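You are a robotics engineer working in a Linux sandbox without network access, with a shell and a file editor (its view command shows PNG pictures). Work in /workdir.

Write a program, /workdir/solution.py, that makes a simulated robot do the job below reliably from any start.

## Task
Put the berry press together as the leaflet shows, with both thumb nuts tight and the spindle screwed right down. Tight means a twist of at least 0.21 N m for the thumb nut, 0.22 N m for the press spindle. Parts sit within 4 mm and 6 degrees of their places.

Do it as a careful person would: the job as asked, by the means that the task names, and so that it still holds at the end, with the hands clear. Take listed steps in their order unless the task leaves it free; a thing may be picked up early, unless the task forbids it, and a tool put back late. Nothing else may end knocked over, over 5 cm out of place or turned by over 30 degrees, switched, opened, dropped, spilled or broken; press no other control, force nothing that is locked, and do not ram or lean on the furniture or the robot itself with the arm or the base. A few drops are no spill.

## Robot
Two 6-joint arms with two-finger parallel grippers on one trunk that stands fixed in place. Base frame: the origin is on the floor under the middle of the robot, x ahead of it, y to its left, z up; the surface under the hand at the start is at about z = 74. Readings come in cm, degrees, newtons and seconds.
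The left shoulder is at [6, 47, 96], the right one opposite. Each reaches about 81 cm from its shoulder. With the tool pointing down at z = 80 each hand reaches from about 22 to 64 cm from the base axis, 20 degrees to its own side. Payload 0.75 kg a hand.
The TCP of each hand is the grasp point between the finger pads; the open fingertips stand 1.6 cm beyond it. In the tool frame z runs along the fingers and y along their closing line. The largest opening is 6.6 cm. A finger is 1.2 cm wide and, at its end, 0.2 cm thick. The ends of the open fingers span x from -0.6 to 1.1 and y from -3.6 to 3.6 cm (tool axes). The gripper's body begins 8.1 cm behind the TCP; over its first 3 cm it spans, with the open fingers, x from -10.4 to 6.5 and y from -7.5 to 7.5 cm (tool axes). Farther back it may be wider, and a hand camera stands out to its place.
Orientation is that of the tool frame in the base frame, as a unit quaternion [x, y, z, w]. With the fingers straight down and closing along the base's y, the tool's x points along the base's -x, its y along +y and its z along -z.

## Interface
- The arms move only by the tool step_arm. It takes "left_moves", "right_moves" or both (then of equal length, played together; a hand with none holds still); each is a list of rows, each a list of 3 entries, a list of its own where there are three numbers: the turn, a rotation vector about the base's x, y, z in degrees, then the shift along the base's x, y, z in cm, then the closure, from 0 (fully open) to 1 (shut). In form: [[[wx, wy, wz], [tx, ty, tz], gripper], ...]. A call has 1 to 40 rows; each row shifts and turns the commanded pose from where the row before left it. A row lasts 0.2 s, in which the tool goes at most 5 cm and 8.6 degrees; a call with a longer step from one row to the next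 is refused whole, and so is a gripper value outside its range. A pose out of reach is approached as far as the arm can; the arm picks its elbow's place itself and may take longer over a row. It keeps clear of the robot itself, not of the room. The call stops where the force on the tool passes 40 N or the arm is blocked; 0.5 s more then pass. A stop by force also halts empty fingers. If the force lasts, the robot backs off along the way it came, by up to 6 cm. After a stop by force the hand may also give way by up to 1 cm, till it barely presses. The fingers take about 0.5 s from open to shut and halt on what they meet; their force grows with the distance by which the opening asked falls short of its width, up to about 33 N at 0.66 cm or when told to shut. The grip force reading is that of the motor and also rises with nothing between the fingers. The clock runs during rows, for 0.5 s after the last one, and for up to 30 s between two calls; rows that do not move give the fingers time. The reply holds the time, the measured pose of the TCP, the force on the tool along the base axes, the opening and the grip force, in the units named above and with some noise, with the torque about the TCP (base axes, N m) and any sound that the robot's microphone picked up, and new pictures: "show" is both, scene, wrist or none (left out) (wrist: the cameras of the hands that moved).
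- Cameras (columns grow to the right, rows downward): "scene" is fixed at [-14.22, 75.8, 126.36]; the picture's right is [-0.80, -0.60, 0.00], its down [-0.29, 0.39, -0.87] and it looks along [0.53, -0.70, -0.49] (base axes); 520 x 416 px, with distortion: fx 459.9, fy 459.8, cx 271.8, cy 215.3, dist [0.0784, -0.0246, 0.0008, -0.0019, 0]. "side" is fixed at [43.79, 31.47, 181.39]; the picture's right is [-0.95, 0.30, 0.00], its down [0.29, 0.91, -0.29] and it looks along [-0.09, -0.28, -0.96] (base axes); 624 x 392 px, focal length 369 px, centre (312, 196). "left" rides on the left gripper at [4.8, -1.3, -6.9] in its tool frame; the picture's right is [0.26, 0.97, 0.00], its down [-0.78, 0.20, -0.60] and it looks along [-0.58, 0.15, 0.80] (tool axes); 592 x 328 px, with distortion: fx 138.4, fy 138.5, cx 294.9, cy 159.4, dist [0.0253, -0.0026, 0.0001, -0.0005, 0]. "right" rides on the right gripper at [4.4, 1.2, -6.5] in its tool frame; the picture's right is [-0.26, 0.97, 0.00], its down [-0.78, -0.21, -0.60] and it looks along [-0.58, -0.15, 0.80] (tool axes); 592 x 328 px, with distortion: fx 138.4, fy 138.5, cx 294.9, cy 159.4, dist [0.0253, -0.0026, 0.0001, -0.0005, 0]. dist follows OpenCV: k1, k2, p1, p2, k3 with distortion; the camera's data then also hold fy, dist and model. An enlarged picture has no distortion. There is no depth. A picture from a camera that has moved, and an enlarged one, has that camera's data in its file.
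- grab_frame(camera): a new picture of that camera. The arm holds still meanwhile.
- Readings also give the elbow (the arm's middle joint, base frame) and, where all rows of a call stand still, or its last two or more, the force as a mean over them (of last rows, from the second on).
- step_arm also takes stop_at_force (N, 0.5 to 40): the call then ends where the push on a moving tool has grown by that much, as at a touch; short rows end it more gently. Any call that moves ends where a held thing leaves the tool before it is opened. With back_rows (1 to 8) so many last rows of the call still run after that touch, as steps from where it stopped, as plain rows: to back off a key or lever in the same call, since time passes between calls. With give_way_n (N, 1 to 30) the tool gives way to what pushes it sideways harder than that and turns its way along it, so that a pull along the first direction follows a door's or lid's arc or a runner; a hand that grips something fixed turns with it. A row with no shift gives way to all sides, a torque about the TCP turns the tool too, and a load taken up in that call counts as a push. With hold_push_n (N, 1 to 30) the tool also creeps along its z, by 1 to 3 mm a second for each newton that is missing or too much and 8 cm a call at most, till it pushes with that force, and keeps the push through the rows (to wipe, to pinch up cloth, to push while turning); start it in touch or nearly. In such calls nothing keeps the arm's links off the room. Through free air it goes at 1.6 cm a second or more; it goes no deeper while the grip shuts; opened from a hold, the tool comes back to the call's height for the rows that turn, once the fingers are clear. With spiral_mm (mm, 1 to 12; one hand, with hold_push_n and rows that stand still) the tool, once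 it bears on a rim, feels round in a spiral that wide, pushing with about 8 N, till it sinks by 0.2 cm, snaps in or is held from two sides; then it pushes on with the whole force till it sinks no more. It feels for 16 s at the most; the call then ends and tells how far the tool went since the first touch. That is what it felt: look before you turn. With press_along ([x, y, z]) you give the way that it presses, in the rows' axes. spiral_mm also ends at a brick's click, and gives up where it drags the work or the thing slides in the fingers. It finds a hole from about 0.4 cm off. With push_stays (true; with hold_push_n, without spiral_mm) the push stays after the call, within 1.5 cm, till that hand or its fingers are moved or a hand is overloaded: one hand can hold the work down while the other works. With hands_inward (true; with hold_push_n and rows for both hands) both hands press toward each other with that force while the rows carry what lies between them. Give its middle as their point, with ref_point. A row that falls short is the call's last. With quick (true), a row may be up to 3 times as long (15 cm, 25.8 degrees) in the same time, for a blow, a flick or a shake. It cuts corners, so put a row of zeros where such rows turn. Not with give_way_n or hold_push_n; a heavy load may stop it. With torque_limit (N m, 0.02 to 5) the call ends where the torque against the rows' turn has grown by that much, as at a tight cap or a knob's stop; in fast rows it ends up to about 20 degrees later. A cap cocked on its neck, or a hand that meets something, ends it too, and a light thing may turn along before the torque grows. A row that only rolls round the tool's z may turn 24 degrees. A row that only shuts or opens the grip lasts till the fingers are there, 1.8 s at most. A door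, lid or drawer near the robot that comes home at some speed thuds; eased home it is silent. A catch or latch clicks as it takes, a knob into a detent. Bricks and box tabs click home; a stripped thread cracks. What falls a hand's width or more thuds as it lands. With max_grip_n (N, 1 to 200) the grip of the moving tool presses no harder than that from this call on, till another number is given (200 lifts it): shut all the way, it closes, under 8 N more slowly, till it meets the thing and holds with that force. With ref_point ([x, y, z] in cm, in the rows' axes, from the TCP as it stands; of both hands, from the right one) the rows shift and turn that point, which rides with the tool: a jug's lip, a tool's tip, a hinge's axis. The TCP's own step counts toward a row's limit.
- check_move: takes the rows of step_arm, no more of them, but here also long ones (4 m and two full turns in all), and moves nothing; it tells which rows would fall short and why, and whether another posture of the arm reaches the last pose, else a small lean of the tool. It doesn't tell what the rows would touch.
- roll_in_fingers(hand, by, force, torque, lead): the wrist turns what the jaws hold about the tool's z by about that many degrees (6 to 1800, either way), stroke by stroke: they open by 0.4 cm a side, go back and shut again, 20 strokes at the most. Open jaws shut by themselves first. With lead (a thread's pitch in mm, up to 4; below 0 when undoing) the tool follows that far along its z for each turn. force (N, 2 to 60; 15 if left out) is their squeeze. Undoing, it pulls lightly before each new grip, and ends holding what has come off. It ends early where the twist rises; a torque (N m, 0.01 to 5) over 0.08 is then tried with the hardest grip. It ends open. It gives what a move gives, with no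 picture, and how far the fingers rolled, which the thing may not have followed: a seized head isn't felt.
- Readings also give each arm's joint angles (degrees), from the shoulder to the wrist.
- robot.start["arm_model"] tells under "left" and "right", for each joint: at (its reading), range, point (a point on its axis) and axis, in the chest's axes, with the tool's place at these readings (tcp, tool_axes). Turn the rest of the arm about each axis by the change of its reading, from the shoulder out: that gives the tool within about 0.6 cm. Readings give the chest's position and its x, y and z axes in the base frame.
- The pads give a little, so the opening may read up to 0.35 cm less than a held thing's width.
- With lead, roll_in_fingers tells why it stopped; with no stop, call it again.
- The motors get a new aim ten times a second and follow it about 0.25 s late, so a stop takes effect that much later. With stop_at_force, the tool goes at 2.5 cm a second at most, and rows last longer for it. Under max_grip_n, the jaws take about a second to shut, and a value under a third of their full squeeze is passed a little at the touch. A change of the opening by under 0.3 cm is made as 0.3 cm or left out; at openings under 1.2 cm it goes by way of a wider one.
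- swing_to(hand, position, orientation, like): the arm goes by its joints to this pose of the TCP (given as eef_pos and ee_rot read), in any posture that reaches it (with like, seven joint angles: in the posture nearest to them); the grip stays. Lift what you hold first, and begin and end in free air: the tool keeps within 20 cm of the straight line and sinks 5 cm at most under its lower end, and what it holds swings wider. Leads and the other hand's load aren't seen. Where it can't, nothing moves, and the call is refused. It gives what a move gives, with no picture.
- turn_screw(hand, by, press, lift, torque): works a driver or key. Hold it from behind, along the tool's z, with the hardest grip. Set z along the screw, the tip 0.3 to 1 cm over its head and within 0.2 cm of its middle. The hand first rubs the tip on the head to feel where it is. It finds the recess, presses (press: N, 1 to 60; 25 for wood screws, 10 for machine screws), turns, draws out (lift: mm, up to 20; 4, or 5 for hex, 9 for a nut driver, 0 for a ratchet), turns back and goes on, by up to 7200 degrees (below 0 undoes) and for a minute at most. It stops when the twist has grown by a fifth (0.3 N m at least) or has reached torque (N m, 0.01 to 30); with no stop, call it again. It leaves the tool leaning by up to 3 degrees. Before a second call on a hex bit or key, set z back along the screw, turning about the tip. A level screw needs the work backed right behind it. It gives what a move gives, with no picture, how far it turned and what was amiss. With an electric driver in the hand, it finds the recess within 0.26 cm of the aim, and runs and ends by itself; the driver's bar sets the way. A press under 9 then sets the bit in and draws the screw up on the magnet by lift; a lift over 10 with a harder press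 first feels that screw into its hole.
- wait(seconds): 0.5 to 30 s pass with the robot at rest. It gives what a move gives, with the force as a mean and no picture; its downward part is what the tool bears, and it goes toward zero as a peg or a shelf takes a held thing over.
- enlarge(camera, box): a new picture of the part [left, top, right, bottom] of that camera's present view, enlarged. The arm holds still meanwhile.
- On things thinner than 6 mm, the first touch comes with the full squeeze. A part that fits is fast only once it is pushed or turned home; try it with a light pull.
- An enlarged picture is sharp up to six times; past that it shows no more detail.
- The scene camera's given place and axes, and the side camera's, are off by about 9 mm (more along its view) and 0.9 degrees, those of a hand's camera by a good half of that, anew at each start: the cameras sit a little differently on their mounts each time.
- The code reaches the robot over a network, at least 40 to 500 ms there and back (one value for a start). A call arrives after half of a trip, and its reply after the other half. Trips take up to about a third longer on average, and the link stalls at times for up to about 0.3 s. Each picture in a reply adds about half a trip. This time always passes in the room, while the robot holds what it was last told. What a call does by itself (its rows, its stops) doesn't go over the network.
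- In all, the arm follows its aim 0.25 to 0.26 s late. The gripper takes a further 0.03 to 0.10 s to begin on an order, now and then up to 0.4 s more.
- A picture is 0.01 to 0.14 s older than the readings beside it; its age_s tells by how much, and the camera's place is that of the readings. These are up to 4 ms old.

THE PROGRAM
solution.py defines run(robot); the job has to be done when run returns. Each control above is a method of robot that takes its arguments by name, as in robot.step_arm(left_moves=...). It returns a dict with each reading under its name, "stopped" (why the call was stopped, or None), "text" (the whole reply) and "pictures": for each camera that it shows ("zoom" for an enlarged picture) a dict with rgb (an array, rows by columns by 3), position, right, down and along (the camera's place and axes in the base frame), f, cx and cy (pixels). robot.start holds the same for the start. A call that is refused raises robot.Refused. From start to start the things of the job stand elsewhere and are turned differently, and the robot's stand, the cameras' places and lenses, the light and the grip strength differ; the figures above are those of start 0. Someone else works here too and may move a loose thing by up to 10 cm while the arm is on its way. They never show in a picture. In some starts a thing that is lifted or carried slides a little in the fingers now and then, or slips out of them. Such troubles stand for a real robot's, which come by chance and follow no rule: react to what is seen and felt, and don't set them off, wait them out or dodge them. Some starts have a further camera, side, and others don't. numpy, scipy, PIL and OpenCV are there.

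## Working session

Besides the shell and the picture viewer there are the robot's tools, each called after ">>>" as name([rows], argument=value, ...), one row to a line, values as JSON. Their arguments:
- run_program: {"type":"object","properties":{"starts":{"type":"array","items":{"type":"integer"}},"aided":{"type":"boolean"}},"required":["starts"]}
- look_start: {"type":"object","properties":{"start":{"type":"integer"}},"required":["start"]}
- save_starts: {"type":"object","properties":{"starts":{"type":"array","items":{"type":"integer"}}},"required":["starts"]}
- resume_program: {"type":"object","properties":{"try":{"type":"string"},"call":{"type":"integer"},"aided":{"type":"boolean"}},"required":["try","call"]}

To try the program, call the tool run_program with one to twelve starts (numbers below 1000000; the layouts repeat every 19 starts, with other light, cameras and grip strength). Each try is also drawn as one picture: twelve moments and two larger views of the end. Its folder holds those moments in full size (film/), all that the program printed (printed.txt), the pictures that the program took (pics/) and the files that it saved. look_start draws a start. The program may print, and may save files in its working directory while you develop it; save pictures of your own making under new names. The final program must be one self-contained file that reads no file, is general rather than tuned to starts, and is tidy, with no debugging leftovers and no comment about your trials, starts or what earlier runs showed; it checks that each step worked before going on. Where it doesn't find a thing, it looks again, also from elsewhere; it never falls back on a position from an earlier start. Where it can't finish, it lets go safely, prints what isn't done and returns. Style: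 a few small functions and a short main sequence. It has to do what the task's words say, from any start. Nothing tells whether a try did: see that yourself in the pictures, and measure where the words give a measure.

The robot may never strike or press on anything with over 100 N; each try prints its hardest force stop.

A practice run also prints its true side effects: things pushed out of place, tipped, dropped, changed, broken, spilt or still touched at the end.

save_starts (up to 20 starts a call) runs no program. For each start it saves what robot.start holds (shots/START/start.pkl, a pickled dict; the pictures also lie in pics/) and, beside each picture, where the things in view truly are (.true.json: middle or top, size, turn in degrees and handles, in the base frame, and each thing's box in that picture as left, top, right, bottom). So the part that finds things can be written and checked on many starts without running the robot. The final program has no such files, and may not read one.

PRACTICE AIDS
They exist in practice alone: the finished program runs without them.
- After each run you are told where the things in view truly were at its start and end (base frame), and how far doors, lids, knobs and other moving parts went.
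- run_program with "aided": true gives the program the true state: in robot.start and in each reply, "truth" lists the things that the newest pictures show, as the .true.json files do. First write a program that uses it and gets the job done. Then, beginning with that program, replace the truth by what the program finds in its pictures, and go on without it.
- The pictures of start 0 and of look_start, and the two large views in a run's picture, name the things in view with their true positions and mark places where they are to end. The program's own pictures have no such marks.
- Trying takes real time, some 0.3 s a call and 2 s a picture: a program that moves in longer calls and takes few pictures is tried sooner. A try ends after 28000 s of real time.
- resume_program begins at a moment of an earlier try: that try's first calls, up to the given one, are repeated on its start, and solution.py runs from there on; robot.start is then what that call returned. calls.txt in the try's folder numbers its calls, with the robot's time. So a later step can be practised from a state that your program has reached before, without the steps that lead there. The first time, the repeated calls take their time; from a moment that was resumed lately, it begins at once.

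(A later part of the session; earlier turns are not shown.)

```bash
cd /workdir; wc -l dev/*.py; cat build.sh
```

```text
   285 dev/act.py
   215 dev/arm.py
    34 dev/base0.py
    44 dev/bundle.py
   316 dev/core.py
    11 dev/dbg.py
    35 dev/e1.py
    21 dev/e2.py
    15 dev/e3.py
    23 dev/e4.py
    14 dev/e5.py
     7 dev/e6.py
    19 dev/e7.py
    17 dev/e8.py
    33 dev/geo.py
    22 dev/kin.py
    28 dev/kin2.py
   118 dev/lab.py
     6 dev/lab2.py
    17 dev/ld.py
    12 dev/mock.py
     9 dev/o10.py
    20 dev/o11.py
    12 dev/o12.py
     3 dev/o13.py
     9 dev/o4.py
    19 dev/o5.py
    12 dev/o6.py
     6 dev/o7.py
    15 dev/o8.py
    28 dev/o9.py
    13 dev/offl.py
    52 dev/offl2.py
    11 dev/offl3.py
    17 dev/offl4.py
    25 dev/offl5.py
     8 dev/offl6.py
    12 dev/offl7.py
   232 dev/plan.py
   350 dev/see.py
     2 dev/sub.py
    22 dev/t1.py
    16 dev/t10.py
    13 dev/t11.py
    20 dev/t12.py
    24 dev/t13.py
    11 dev/t14.py
    39 dev/t2.py
    46 dev/t3.py
    18 dev/t4.py
    36 dev/t5.py
    13 dev/t6.py
    37 dev/t7.py
    13 dev/t8.py
    34 dev/t9.py
    11 dev/t9b.py
   251 dev/vis.py
   216 dev/world.py
  2967 total
#!/bin/bash
# usage: build.sh file1 file2 ... -> solution.py
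( echo "import os; os.environ['OMP_NUM_THREADS']=os.environ['OPENBLAS_NUM_THREADS']='1'"; for f in "$@"; do grep -v -E '^from (vis|kin2|geo|base0|core|world|arm|plan|see|act|lab) import' dev/$f; done ) > solution.py
```

```bash
cd /workdir/dev; cat core.py world.py
```

```text
from collections import namedtuple

import cv2
import numpy as np
from scipy.spatial import cKDTree
from scipy.spatial.transform import Rotation


# ------------------------------------------------------------------ poses (4 x 4; cm and degrees)

def shift(x=0., y=0., z=0.):
    T = np.eye(4)
    T[:3, 3] = x, y, z
    return T


def motion(steps):
    """Poses from steps: a shift and a rotation vector."""
    steps = np.array(steps, float)
    T = np.tile(np.eye(4), steps.shape[:-1] + (1, 1))
    T[..., :3, :3] = Rotation.from_rotvec(steps[..., 3:], degrees=True).as_matrix()
    T[..., :3, 3] = steps[..., :3]
    return T


def turn(axis, angles):
    """Turns about the x (0), y (1) or z (2) axis."""
    c, s = np.cos(np.radians(angles)), np.sin(np.radians(angles))
    i, j = (axis + 1) % 3, (axis + 2) % 3
    T = np.tile(np.eye(4), np.shape(angles) + (1, 1))
    T[..., i, i], T[..., i, j], T[..., j, i], T[..., j, j] = c, -s, s, c
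    return T


def rx(angles): return turn(0, angles)
def ry(angles): return turn(1, angles)
def rz(angles): return turn(2, angles)


inv, norm = np.linalg.inv, np.linalg.norm
UP = np.array([0., 0., 1.])


def unit(v):
    return v / (norm(v, axis=-1, keepdims=True) + 1e-12)


def carry(T, points):
    return np.asarray(points, float) @ np.swapaxes(T[..., :3, :3], -1, -2) + (T[:3, 3] if T.ndim == 2 else T[..., None, :3, 3])


def gap(A, B):
    """The step (world axes) from pose A to pose B."""
    between = Rotation.from_matrix(B[..., :3, :3] @ np.swapaxes(A[..., :3, :3], -1, -2))
    return np.concatenate([B[..., :3, 3] - A[..., :3, 3], between.as_rotvec(degrees=True)], -1)


def nudge(T, steps):
    """Pose T after steps in world axes."""
    U = motion(steps) @ T
    U[..., :3, 3] = T[..., :3, 3] + np.asarray(steps)[..., :3]
    return U


def lean(T):
    """Angle between a pose's z and the vertical."""
    return np.degrees(np.arccos(np.clip(T[..., 2, 2], -1, 1)))


def heading(T):
    return np.degrees(np.arctan2(T[1, 0] - T[0, 1], T[0, 0] + T[1, 1]))


def grid(*axes):
    return np.stack(np.meshgrid(*axes, indexing='ij'), -1).reshape(-1, len(axes))


def span(half, step):
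    n = int(np.ceil(half / step - 1e-9))
    return np.arange(-n, n + 1) * step


def spread(shifts, turns, frame=shift()):
    """Covariance of a step with these deviations along and about a frame's axes."""
    change = gap(shift(), frame @ motion(np.eye(6) / 100) @ inv(frame)).T * 100
    return change * np.r_[np.ones(3) * shifts, np.ones(3) * turns] ** 2 @ change.T


# ------------------------------------------------------------------ shapes

COLOUR = dict(  # of a side, of a top
    oak=((180, 130, 80), (225, 185, 130)), beech=((190, 155, 110), (230, 200, 150)), board=((110, 85, 65), (135, 100, 82)), table=((88, 112, 94),) * 2,
    blue=((45, 60, 75), (90, 112, 138)), steel=((65, 68, 70), (215, 215, 215)), brass=((160, 125, 35), (230, 195, 80)),
    dark=((40, 40, 42),) * 2, hole=((40, 28, 20),) * 2, rod=((100, 88, 80),) * 2, bright=((205, 205, 208),) * 2,
    shade=((50, 58, 68),) * 2)


class Solid:
    """A convex body spanned over a stack of rings of points."""

    def __init__(self, stuff, rings, smooth=False):
        rings = np.asarray(rings, float)
        self.stuff, self.points = stuff, rings.reshape(-1, 3)
        self.centre = self.points.mean(0)
        self.radius = norm(self.points - self.centre, axis=1).max()
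        after = np.roll(rings, -1, 1)
        sides = np.cross(after[1:] - rings[:-1], rings[1:] - after[:-1])
        caps = np.cross(rings[[0, -1]], after[[0, -1]]).sum(1)
        normals = unit(np.vstack([sides.reshape(-1, 3), caps]))
        on = np.vstack([rings[:-1].reshape(-1, 3), rings[[0, -1], 0]])
        self.normals = normals * np.sign(((on - self.centre) * normals).sum(1))[:, None]
        self.offsets = (self.normals * on).sum(1)
        m, n = rings.shape[:2]
        face = np.arange((m - 1) * n).reshape(m - 1, n)
        below, above = np.vstack([np.full(n, face.size), face]), np.vstack([face, np.full(n, face.size + 1)])
        self.a = np.vstack([self.points, rings[:-1].reshape(-1, 3)])
        self.b = np.vstack([after.reshape(-1, 3), rings[1:].reshape(-1, 3)])
        self.faces = np.c_[np.r_[below.ravel(), face.ravel()], np.r_[above.ravel(), np.roll(face, 1, 1).ravel()]]
        self.crease = np.r_[np.ones(m * n, bool), np.full(face.size, not smooth)]


def block(stuff, levels, at=shift()):
    """levels: (half x, half y, z) from the bottom up."""
    return Solid(stuff, carry(at, [[(x, y, z), (-x, y, z), (-x, -y, z), (x, -y, z)] for x, y, z in levels]))


def box(stuff, xs, ys, zs):
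    return block(stuff, [(np.ptp(xs) / 2, np.ptp(ys) / 2, z) for z in zs], shift(np.mean(xs), np.mean(ys)))


def lathe(stuff, levels, at=shift(), n=24):
    """levels: (radius, z) from the bottom up."""
    a, k = np.arange(n) * 2 * np.pi / n, 2 / (1 + np.cos(np.pi / n))
    return Solid(stuff, carry(at, [np.c_[k * r * np.cos(a), k * r * np.sin(a), np.full(n, z)] for r, z in levels]), True)


def ring(stuff, profile, n=8):
    """A ring of n straight walls with this cross-section (distance from the axis, z)."""
    t = np.tan(np.pi / n)
    return [Solid(stuff, carry(rz(360 * k / n), [[(r, s * t * r, z) for r, z in profile] for s in (-1, 1)])) for k in range(n)]


class Model:
    """Solids that move together, with their edges (from a to b) and a cloud of points along these."""

    def __init__(self, solids):
        self.solids = solids
        self.a, self.b, self.crease = (np.concatenate([getattr(s, k) for s in solids]) for k in ('a', 'b', 'crease'))
        self.normals = np.concatenate([s.normals[s.faces] for s in solids])
        self.centres, self.radii = np.array([s.centre for s in solids]), np.array([s.radius for s in solids])
        dense = np.vstack([np.linspace(a, b, int(norm(b - a) / 0.4) + 2) for a, b in zip(self.a, self.b)])
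        self.cloud = dense[np.unique(np.round(dense / 0.5), axis=0, return_index=True)[1]]
        self.low, self.high = self.a.min(0), self.a.max(0)
        self.middle, self.corners = (self.low + self.high) / 2, grid(*np.c_[self.low, self.high])


def cast(scene, eye, rays):
    """Depth, colour, index in the scene (a list of model and pose) and gloss of what each ray from the eye meets first."""
    depth, colour, which, glossy = np.full(len(rays), 1e3), np.zeros((len(rays), 3)), np.full(len(rays), -1), np.zeros(len(rays), bool)
    for index, (model, T) in enumerate(scene):
        origin, ways = carry(inv(T), eye), rays @ T[:3, :3]
        to = model.centres - origin
        near = (to * to).sum(1) - (ways @ to.T) ** 2 < model.radii ** 2
        for k in np.flatnonzero(near.any(0)):
            solid, i = model.solids[k], np.flatnonzero(near[:, k])
            slope = ways[i] @ solid.normals.T
            t = (solid.offsets - solid.normals @ origin) / np.where(slope == 0, 1e-9, slope)
            entries = np.where(slope < 0, t, -1e9)
            entry = entries.max(1)
            hit = (entry < np.where(slope >= 0, t, 1e9).min(1)) & (entry > 0) & (entry < depth[i] - 1e-4)
            lit = np.clip(solid.normals[entries[hit].argmax(1)] @ T[2, :3], 0, 1) ** 4
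            i = i[hit]
            depth[i], which[i], colour[i], glossy[i] = entry[hit], index, np.c_[1 - lit, lit] @ COLOUR[solid.stuff], solid.stuff == 'brass'
    return depth, colour, which, glossy


# ------------------------------------------------------------------ edges in pictures

Edges = namedtuple('Edges', 'thing point along step')


def balance(across):
    """Weights by which edges of each direction count about alike, however long they are."""
    way = np.round(np.arctan2(across[:, 1], across[:, 0]) * 6 / np.pi).astype(int) % 6
    weight = (np.bincount(way)[way] + len(way) / 20 + 2) ** -0.7
    return weight / weight.sum()


class View:
    """A picture without distortion. `read` is the camera's pose as given, `pose` as believed."""

    def __init__(self, picture):
        self.f = np.array([picture['f'], picture.get('fy', picture['f'])])
        self.c = np.array([picture['cx'], picture['cy']]) - 0.5
        rgb = np.ascontiguousarray(picture['rgb'])
        self.size, valid = np.array(rgb.shape[1::-1]), np.ones(rgb.shape[:2], np.uint8)
        if picture.get('dist') is not None:
            K = np.array([[self.f[0], 0, self.c[0]], [0, self.f[1], self.c[1]], [0, 0, 1]])
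            maps = cv2.initUndistortRectifyMap(K, np.array(picture['dist'], float), None, K, tuple(self.size), cv2.CV_32FC1)
            rgb = cv2.remap(rgb, *maps, cv2.INTER_CUBIC, borderMode=cv2.BORDER_REPLICATE)
            valid = cv2.remap(valid, *maps, cv2.INTER_NEAREST)
        self.valid = cv2.erode(np.pad(valid, 1), np.ones((7, 7)))
        self.rgb, self.maps = cv2.GaussianBlur(rgb.astype(np.float32), (0, 0), 0.8), {}
        self.read = shift(*picture['position'])
        self.read[:3, :3] = Rotation.from_matrix(np.c_[picture['right'], picture['down'], picture['along']]).as_matrix()
        self.pose = self.read

    def project(self, points):
        p = carry(inv(self.pose), points)
        return p[..., :2] / np.maximum(p[..., 2:], 0.05) * self.f + self.c

    def rays(self, pixels):
        return unit(np.c_[(pixels - self.c) / self.f, np.ones(len(pixels))]) @ self.pose[:3, :3].T

    def inside(self, pixels):
        u, v = np.clip(pixels + 1.5, 0, self.size + 1).astype(int).T
        return self.valid[v, u] > 0

    def colours(self, pixels):
        return cv2.remap(self.rgb, pixels.astype(np.float32), None, cv2.INTER_LINEAR, borderMode=cv2.BORDER_REPLICATE)

    def frame(self, points, most):
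        """The box to enlarge, by `most` times at the most, so that it holds these points."""
        pixels = np.clip(self.project(points), 0, self.size)
        half = self.size / 2 * np.clip(((np.ptp(pixels, axis=0) + 16) / self.size).max(), 1 / most, 1)
        middle = np.clip((pixels.min(0) + pixels.max(0)) / 2, half, self.size - half)
        return np.round(np.r_[middle - half, middle + half]).astype(int).tolist()

    def across(self, point, along):
        """The normals of edges in the picture."""
        return unit(self.project(point + 0.01 * along) - self.project(point))[:, ::-1] * [1, -1]

    def outline(self, scene, wanted, spacing=4):
        """Points on the visible edges of the wanted things, with the step of colour to be expected at each.

        The picture supplies the brightness of what is glossy, and the colour of what lies far behind an edge."""
        eye, found = self.pose[:3, 3], []
        for index in wanted:
            model, T = scene[index]
            front = np.einsum('efk,ek->ef', model.normals, carry(inv(T), eye) - model.a) > 0
            edge = np.where(model.crease, front.any(1), front[:, 0] != front[:, 1])
            a, b = carry(T, model.a[edge]), carry(T, model.b[edge])
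            depth = np.maximum(((a + b) / 2 - eye) @ self.pose[:3, 2], 4)
            length = np.minimum(norm(self.project(a) - self.project(b), axis=1), 2 * norm(a - b, axis=1) * self.f[0] / depth)
            total = np.r_[0, np.cumsum(length)]
            marks = np.arange(spacing / 2, total[-1], spacing)
            k = np.searchsorted(total, marks) - 1
            found.append((np.full(len(k), index), a[k] + ((marks - total[k]) / length[k])[:, None] * (b - a)[k], unit(b - a)[k]))
        thing, point, along = (np.concatenate(x) for x in zip(*found))
        keep = self.inside(self.project(point)) & ((point - eye) @ self.pose[:3, 2] > 3.5)
        thing, point, along = thing[keep], point[keep], along[keep]
        pixel, across = self.project(point), self.across(point, along)
        beside = np.vstack([self.rays(pixel + s * across) for s in (-0.05, 0.05, -1.2, 1.2)])
        depth, colour, which, glossy = (x.reshape(4, len(point), *x.shape[1:]) for x in cast(scene, eye, beside))
        distance = norm(point - eye, axis=1)
        aside = np.array([[-1], [1], [-1], [1]]) * np.where(glossy, 1 + 0.15 * self.f[0] / distance, 6)
        seen = self.colours(pixel + aside[..., None] * across) if len(point) else colour
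        colour[glossy] *= np.clip(seen[glossy, :1] / colour[glossy, :1], 0.3, 1.3)
        colour = np.where(((which <= 0) & (depth > distance + 12))[..., None], seen, colour)
        step = colour[1] - colour[0]
        keep = (np.abs(depth[:2].min(0) - distance) < 0.15) & (norm(step, axis=1) > 18)
        keep &= norm(step - colour[3] + colour[2], axis=1) < 0.6 * norm(step, axis=1)
        return Edges(thing[keep], point[keep], along[keep], step[keep])

    def match(self, edges, reach):
        """For each edge point: the normal, how many pixels along it the picture has that edge, and a weight."""
        across = self.across(edges.point, edges.along)
        comb = grid(np.arange(-reach - 2, reach + 3), [-1.3, 0, 1.3])
        pixels = self.project(edges.point)[:, None] + comb @ np.stack([across, across[:, ::-1] * [1, -1]], 1)
        colour = self.colours(pixels).reshape(len(across), -1, 3, 3).mean(2)
        change = np.einsum('ntc,nc->nt', colour[:, 2:] - colour[:, :-2], unit(edges.step))
        strength = 2 * change / (colour[:, 2:] + colour[:, :-2] + 60).mean(2)
        worth = np.minimum(strength[:, 1:-1], 0.5) * (change[:, 1:-1] >= change[:, :-2]) * (change[:, 1:-1] > change[:, 2:])
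        t = np.arange(-reach, reach + 1)
        i, k = np.arange(len(across)), (worth * np.exp(-(t / reach) ** 2)).argmax(1)
        before, peak, after = change[i, k], change[i, k + 1], change[i, k + 2]
        miss = t[k] + np.clip(0.5 * (before - after) / np.minimum(before - 2 * peak + after, -1e-6), -0.5, 0.5)
        return across, miss, np.clip((worth[i, k] - 0.05) / 0.2, 0, 1)

    def pull(self, point, across, frame):
        """Pixels that edge points move along their normals per step in a frame's axes."""
        p = carry(inv(self.pose), point)
        g = across * self.f / p[:, 2:]
        way = np.c_[g, -(g * p[:, :2]).sum(1) / p[:, 2]] @ self.pose[:3, :3].T @ frame[:3, :3]
        return np.c_[way, np.radians(np.cross(carry(inv(frame), point), way))]

    def edge_map(self, tint, sector, scale):
        """A shrunken map of how strong a step of this tint and direction is near each pixel."""
        if (tint, scale) not in self.maps:
            small = cv2.resize(self.rgb, None, fx=scale, fy=scale, interpolation=cv2.INTER_AREA)
            tinted, level = small @ unit(np.array(tint, np.float32)), 4 * small.mean(2) + 120
            self.maps[tint, scale] = [cv2.Sobel(tinted, -1, *d) / level for d in ((1, 0), (0, 1))]
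        if (tint, sector, scale) not in self.maps:
            (gx, gy), c, s = self.maps[tint, scale], float(np.cos(sector * np.pi / 8)), float(np.sin(sector * np.pi / 8))
            strength = np.clip((gx * c + gy * s - 1.2 * np.abs(gy * c - gx * s)) * 1000, 0, 255).astype(np.uint8)
            self.maps[tint, sector, scale] = np.pad(cv2.GaussianBlur(cv2.dilate(strength, np.ones((3, 3))), (3, 3), 0.7), 1)
        return self.maps[tint, sector, scale]

    def rate(self, edges, moves, slack):
        """How well the edges lie on the picture's, to within `slack` pixels, after each of the moves."""
        if not len(edges.point):
            return np.zeros(len(moves))
        across, scale = self.across(edges.point, edges.along), min(1., 2. / slack)
        sectors = np.round(np.arctan2(across[:, 1], across[:, 0]) * 8 / np.pi) % 16
        tints = np.round(edges.step / np.abs(edges.step).max(1, keepdims=True))
        keys, key_of = np.unique(np.c_[tints, sectors].astype(int), axis=0, return_inverse=True)
        maps = np.array([self.edge_map(tuple(key[:3]), key[3], scale) for key in keys])
        K = np.diag([*self.f * scale, 1])
        K[:2, 2] = (self.c + 0.5) * scale + 1
        cameras = (K @ (inv(self.pose) @ moves)[:, :3]).astype(np.float32)
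        points, weights, scores = np.c_[edges.point, np.ones(len(across))].T.astype(np.float32), np.float32(balance(across) / 255), []
        for chunk in np.array_split(cameras, 1 + len(moves) * len(across) // 200000):
            p = chunk @ points
            u, v = (np.clip(p[:, i] / np.maximum(p[:, 2], 0.1), 0, maps.shape[2 - i] - 1).astype(np.int32) for i in (0, 1))
            scores.append(maps[key_of.ravel(), v, u] @ weights)
        return np.concatenate(scores)
from core import *


# ------------------------------------------------------------------ the press
# The world's frame has its origin on the board, where the middle of the press's base belongs.

BOARD_X, BOARD_Y, TABLE_Z = (-19, 11), (-39, 39), -1.2
RACK = [shift(-7.5 + 7 * i, 17 + 5.5 * j) @ rz(-90) for j in range(4) for i in range(2)]
POST_STANDS = [shift(7.5, 20), shift(7.5, 28)]
HOLDER = shift(5, -33)
RODS = [shift(y=8.6), shift(y=-8.6)]
ROD_TOP, BEAM_TOP = 16.4, 15


def base_solids():
    """The tray with its pockets, the rods on their blocks and the spout."""
    solids = [lathe('shade', [(7.09, 0.3), (7.09, 2.02)], n=32), lathe('blue', [(3.63, 1.9), (3.63, 2.03)])]
    solids += ring('blue', [(6.87, 0.3), (7.19, 0.3), (7.19, 2.51), (6.87, 2.51)], 32)
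    solids += ring('steel', [(5.25, 2), (5.76, 2), (5.76, 3.81), (5.37, 3.81), (5.25, 3.56)])
    solids += ring('steel', [(3.33, 2), (3.75, 2), (3.75, 3.56), (3.63, 3.81), (3.33, 3.81)])
    c, s = np.cos(np.pi / 8), np.sin(np.pi / 8)
    wedge = [[(w / s, 0, z), (5.4, (w - 5.4 * s) / c, z), (5.4, (5.4 * s - w) / c, z)] for w, z in ((1.29, 2), (1.29, 3.56), (1.41, 3.81))]
    solids += [Solid('steel', carry(rz(22.5 + 45 * k), wedge)) for k in range(8)]
    for rod in RODS:
        solids += [block('blue', [(2.14, 1.78, 0), (2.14, 1.78, 1.95)], rod), lathe('rod', [(0.39, 1.95), (0.39, 15.05)], rod, 16),
                   lathe('bright', [(0.39, 15.05), (0.39, 16.15), (0.3, ROD_TOP)], rod, 16)]
    return solids + [box('blue', (-9.97, -7.1), (-1.11, 1.11), (1.13, 2.07))]


def rack_solids():
    """The staves' racks and the spindle's holder."""
    return [lathe('oak', [(1.7, 0), (1.7, 3.2)], HOLDER), lathe('hole', [(0.7, 3.1), (0.7, 3.205)], HOLDER),
            *(block('oak', [(1.3, 1.85, 0), (1.3, 1.85, 1.38)], slot) for slot in RACK),
            *(block('hole', [(0.75, 1.3, 1.3), (0.75, 1.3, 1.385)], slot) for slot in RACK)]


STANDS = Model(rack_solids())
BOARD = Model([box('board', BOARD_X, BOARD_Y, (TABLE_Z, 0))])
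TABLE = Model([box('table', (-150, 150), (-200, 200), (-3, TABLE_Z))])
PLATFORM = Model([box('dark', (-20, 18), (-60, 60), (77.5, 83.5))])  # the robot's own, in its base frame
GROUND = [(TABLE, shift()), (BOARD, shift()), (STANDS, shift())]


def floor_at(points):
    """Height of the board or the table under these points."""
    x, y = points[..., 0], points[..., 1]
    return np.where((x > BOARD_X[0]) & (x < BOARD_X[1]) & (np.abs(y) < BOARD_Y[1]), 0, TABLE_Z)


# ------------------------------------------------------------------ the gripper (tool axes)

PAD_X, TIP_Z, WIDEST = 0.3, 1.65, 6.6
BODY = [((-1.8, 2.3), (-7.5, 7.5), (-10.7, -8.1)), ((-2.9, 3.5), (-5, 5), (-10.7, -9.7)),  # rail and its plate,
        ((2.5, 6.3), (-2.6, 2.6), (-10.8, -6.6)), ((-10.4, 0), (-2.4, 2.4), (-15.5, -8.8)),  # the two cameras,
        ((-3, 3), (-3, 3), (-24, -10))]                                                    # the wrist
BODY_MODEL = Model([box('dark', *limits) for limits in BODY])
LIMB = Model([box('dark', (-5, 5), (-4, 4), (-5, 33))])


def finger(side):
    """Its end, and the rest."""
    rings = [[(x, side * y, z) for x, y in ((x0, inner), (x1, inner), (x1, outer), (x0, outer))] for x0, x1, inner, outer, z in
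             ((-0.2, 0.81, 0, 0.115, TIP_Z), (-1.98, 1.9, 0.49, 2.28, -3.52), (-2.6, 3.2, 0.6, 2.9, -5), (-2.4, 3, 0.6, 2.9, -8.1))]
    return Model([Solid('dark', rings[:2])]), Model([Solid('dark', rings[1:3]), Solid('dark', rings[2:])])


FINGERS = [(finger(side)[piece], side) for piece in (0, 1) for side in (1, -1)]


def gripper_room(points, opening):
    """About how far points (tool axes) are from the gripper; its body counts as 5 mm larger."""
    x, y, z = points[..., 0], np.abs(points[..., 1]), points[..., 2]
    back, out = np.minimum(TIP_Z - z, 6.5), y - opening / 2
    room = np.maximum(np.maximum(np.abs(z + 3.2) - 4.85, np.abs(x - PAD_X) - 0.6 - 0.2 * back - 0.02 * back ** 2), np.maximum(-out, out - 0.2 - 0.38 * back))
    for (x0, x1), (_, y1), (z0, z1) in BODY:
        room = np.minimum(room, np.maximum(np.maximum(np.maximum(x0 - x, x - x1), np.maximum(z0 - z, z - z1)), y - y1) - 0.5)
    return room


def open_room(points):
    """How far points are from the board, the table and the leaflet that leans behind them."""
    x, y, z = np.moveaxis(points, -1, 0)
    return np.minimum(z - floor_at(points), 13.5 + 0.55 * z + 2 * np.maximum(-26 - y, 0) - x)


def tool_room(tools, openings, cloud):
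    """The least distance from the gripper to its surroundings, for each tool pose."""
    openings = np.broadcast_to(openings, len(tools))
    tips = grid([-0.3, 0.9], [-0.5, 0.5], [TIP_Z]) * np.c_[np.ones(len(tools)), openings + 0.4, np.ones(len(tools))][:, None]
    room = np.minimum(open_room(carry(tools, tips)).min(1), open_room(carry(tools, BODY_MODEL.a[:, :3])).min(1) - 0.3)
    for i, (tool, opening) in enumerate(zip(tools, openings)):
        if room[i] > 0:
            points = (cloud - tool[:3, 3]) @ tool[:3, :3]
            near = points[(points[:, 2] < 3) & (np.abs(points[:, 1]) < 9)]
            room[i] = gripper_room(near, opening).min(initial=room[i])
    return room


# ------------------------------------------------------------------ the parts


class Spot:
    """Where a part is let go (on the base or in the world), how far it slides down to get there, and how little that is liked.

    turns: the ways in which it may be turned there, if these are more than its look-alikes."""

    def __init__(self, place, rise=0., cost=0., on=None, turns=None):
        self.place, self.rise, self.cost, self.on, self.turns = place, rise, cost, on, turns

    @property
    def pose(self):
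        return self.on.pose @ self.place if self.on else self.place


PLAY = 0.8  # the fingers open this much wider than what they take


class Kind:
    """A sort of part: its shape, how often it repeats in a turn, how it rests on a flat, and its grasps.

    rests: (turn, cost of putting it down so; None: never). holds: (frame whose y is the closing line, width, its distance past the TCP, cost)."""

    def __init__(self, name, weight, solids, repeats, rests, holds):
        self.name, self.weight, self.model, self.round = name, weight, Model(solids), repeats > 2
        inner = [(s.centre + 0.75 * (point - s.centre), s.stuff) for s in solids if s.stuff != 'hole' for point in Model([s]).cloud]
        self.samples, stuffs = map(np.array, zip(*(inner[int(k)] for k in np.linspace(0, len(inner) - 1, 60))))
        self.stuffs, self.stuff_of = np.unique(stuffs, return_inverse=True)
        self.foot = self.model.corners * [0.85, 0.85, 0] * (name in ('hoop', 'beam'))
        self.turns = rz(np.arange(repeats) * 360 / repeats)
        self.rests = [self.grounded(T) for T, _ in rests]
        self.parks = [(self.grounded(T), cost) for T, cost in rests if cost is not None]
        grasps = [(tool, width, cost) for frame, width, depth, cost in holds for tool in frame @ ry(np.arange(0, 360, 7.5)) @ shift(-PAD_X, 0, -depth)
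                  if gripper_room(carry(inv(tool), self.model.cloud), width + 0.3).min() > 0.1]
        self.grasps, self.widths, self.costs = map(np.array, zip(*grasps))

    def grounded(self, T):
        return shift(z=-carry(T, self.model.a)[:, 2].min()) @ T

    def nearest(self, pose, to):
        """Of the poses that look the same as `pose`, the one that is turned most like `to`."""
        if not self.round:
            alike = pose @ self.turns
            return alike[np.einsum('nij,ij->n', alike[:, :3, :3], to[:3, :3]).argmax()]
        return pose @ rz(heading(inv(pose) @ to))


def bore(radius, height, at=shift()):
    return lathe('hole', [(radius, -0.005), (radius, height + 0.005)], at, 16)


STAVE = Kind('stave', 0.2, [block('oak', [(0.7, 1.25, 0), (0.7, 1.25, 6.38)]), block('oak', [(0.38, 1.25, 6.38), (0.38, 1.25, 7.65), (0.13, 1.05, 8.2)])],
             2, [(shift(), 2), (rx(90), None), (ry(90), None)],
             [(shift(z=5.6) @ rz(90), 1.4, 0.8, 0), (shift(z=7.2) @ rz(90), 0.76, 1.0, 0.5), (shift(z=5.6), 2.5, 0.8, 0.3), (shift(z=7.0), 2.5, 1.0, 0.6)])
HOOP = Kind('hoop', 0.5, ring('steel', [(4.94, 0), (5.47, 0), (5.47, 1.6), (4.94, 1.6)]) + [box('steel', (s * 5.4, s * 8.07), (-0.68, 0.68), (0, 1.6)) for s in (-1, 1)],
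            2, [(shift(), 0)], [(shift(x, 0, 0.95), 1.36, 1.05, 0) for x in (-6.7, 6.7)])
RAM = Kind('ram', 0.6, [lathe('beech', [(2.85, 0), (3.19, 0.34), (3.19, 1.4)], n=32), lathe('beech', [(1.2, 1.4), (1.2, 9.5)])],
           24, [(shift(), 0), (ry(102), None)], [(shift(z=8.2), 2.4, 0.7, 0), (shift(z=6), 2.4, 0.7, 0.3)])
POST = Kind('post', 0.3, [lathe('oak', [(1.2, 0), (1.2, 11)]), bore(0.44, 11)],
            24, [(shift(), 0), (ry(90), None)], [(shift(z=z), 2.4, 0.4, cost) for z, cost in ((9.5, 0.3), (7.5, 0), (5.5, 0.1))])
BEAM = Kind('beam', 4.6, [box('blue', (-1.6, 1.6), (-10.2, 10.2), (0, 2)), bore(0.65, 2)] + [bore(0.47, 2, rod) for rod in RODS],
            2, [(shift(), 0), (ry(90), None)],
            [(shift(0, y, 1.1) @ rz(90), 3.2, 0.9, (y / 2) ** 2) for y in span(4, 2)] + [(shift(z=1.5) @ rz(90), 3.2, 1.05, 2)]
            + [(shift(x, 0, 1) @ rx(90), 2, 0.9, 0) for x in (-0.7, 0.7)])
NUT = Kind('nut', 0.2, [lathe('brass', [(0.78, 0), (0.78, 0.5)]), lathe('brass', [(1.42, 0.5), (1.42, 1.6)]), bore(0.4, 1.6)],
           24, [(shift(), 0), (ry(90), 3), (ry(180), None)], [(shift(z=1.05), 2.84, 1.0, 0)])
SPINDLE = Kind('spindle', 0.5, [block('beech', [(3, 0.55, 5.2), (3.2, 0.75, 5.4), (3.2, 0.75, 6.8), (3, 0.55, 7)]), lathe('bright', [(1.1, 3.05), (1.1, 5.2)]),
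                           lathe('bright', [(0.3, 0), (0.59, 0.68), (0.59, 3.05)], n=16)],
               2, [(rx(90), 1)], [(shift(z=6.2), 1.5, 0.95, 0), (shift(z=3.6) @ rz(90), 2.2, 0.9, 0.3)]
               + [(shift(x, 0, 6.1) @ rx(90), 1.8, 1.1, 1) for x in (-2.5, 2.5)])

BASE = Kind('base', 0, base_solids(), 1, [],  # it is pulled by the outer wall of a pocket, and pushed at its rim with empty fingers
            [(rz(way) @ shift(5.45, 0, 3.1) @ ry(tilt) @ rz(flip), 0.6 + tilt / 50, 0.95, tilt / 15) for way, tilt, flip in grid([135, 180, 225], [0, 15], [-90, 90])]
            + [(rz(way) @ shift(8.3, 0, 1.2) @ rx(tilt), 0, TIP_Z, 0) for way, tilt in grid([130, 145, 215, 230], [-25, 0, 25])])

SEATS = {  # on the base, in the leaflet's order: poses, and how far the part slides down
    STAVE: ([rz(45 * k) @ shift(4.5, 0, 2) for k in range(8)], 1.8),
    HOOP: ([shift(z=8.38)], 1.8),
    RAM: ([shift(z=2)], 8.2),
    POST: ([rod @ shift(z=2) for rod in RODS], ROD_TOP - 2),
    BEAM: ([shift(z=BEAM_TOP - 2)], ROD_TOP - BEAM_TOP + 2),
    NUT: ([rod @ shift(z=ROD_TOP - 0.6) for rod in RODS], 0.6),
    SPINDLE: ([shift(z=BEAM_TOP - 1.2)], 1.2)}
THREADS = {NUT: (0.15, BEAM_TOP), SPINDLE: (0.25, BEAM_TOP - 3.05)}  # the pitch, and the height at which the part is tight
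ANY_WAY = rz(np.arange(0, 360, 15))
SOCKETS = {STAVE: [Spot(slot, 1.4) for slot in RACK], SPINDLE: [Spot(HOLDER @ shift(z=0.15), 3.05, turns=ANY_WAY)]}


class Part:
    """doubt: the covariance of a step in the part's own axes. stray: the step by which a running fit has moved it.

    seat: its spot in the press, once it is there."""

    def __init__(self, kind, pose, doubt):
        self.kind, self.pose, self.doubt, self.stray, self.seat = kind, pose, 0, np.zeros(6), None
        self.loosen(doubt)

    def loosen(self, doubt):
        told = np.r_[np.ones(5), not self.kind.round]
        self.doubt = (self.doubt + doubt) * np.outer(told, told)

    @property
    def middle(self):
        return carry(self.pose, self.kind.model.middle)

    @property
    def corners(self):
        return carry(self.pose, self.kind.model.corners)

    @property
    def cloud(self):
        return carry(self.pose, self.kind.model.cloud)

    def depth_in(self, spots):
        """How far the part reaches into one of these spots."""
        feet = [(self.pose[:3, 3] - spot.pose[:3, 3], spot.rise) for spot in spots if lean(self.pose) < 25]
        return max([0] + [rise - z for (x, y, z), rise in feet if np.hypot(x, y) < 1.2])
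```

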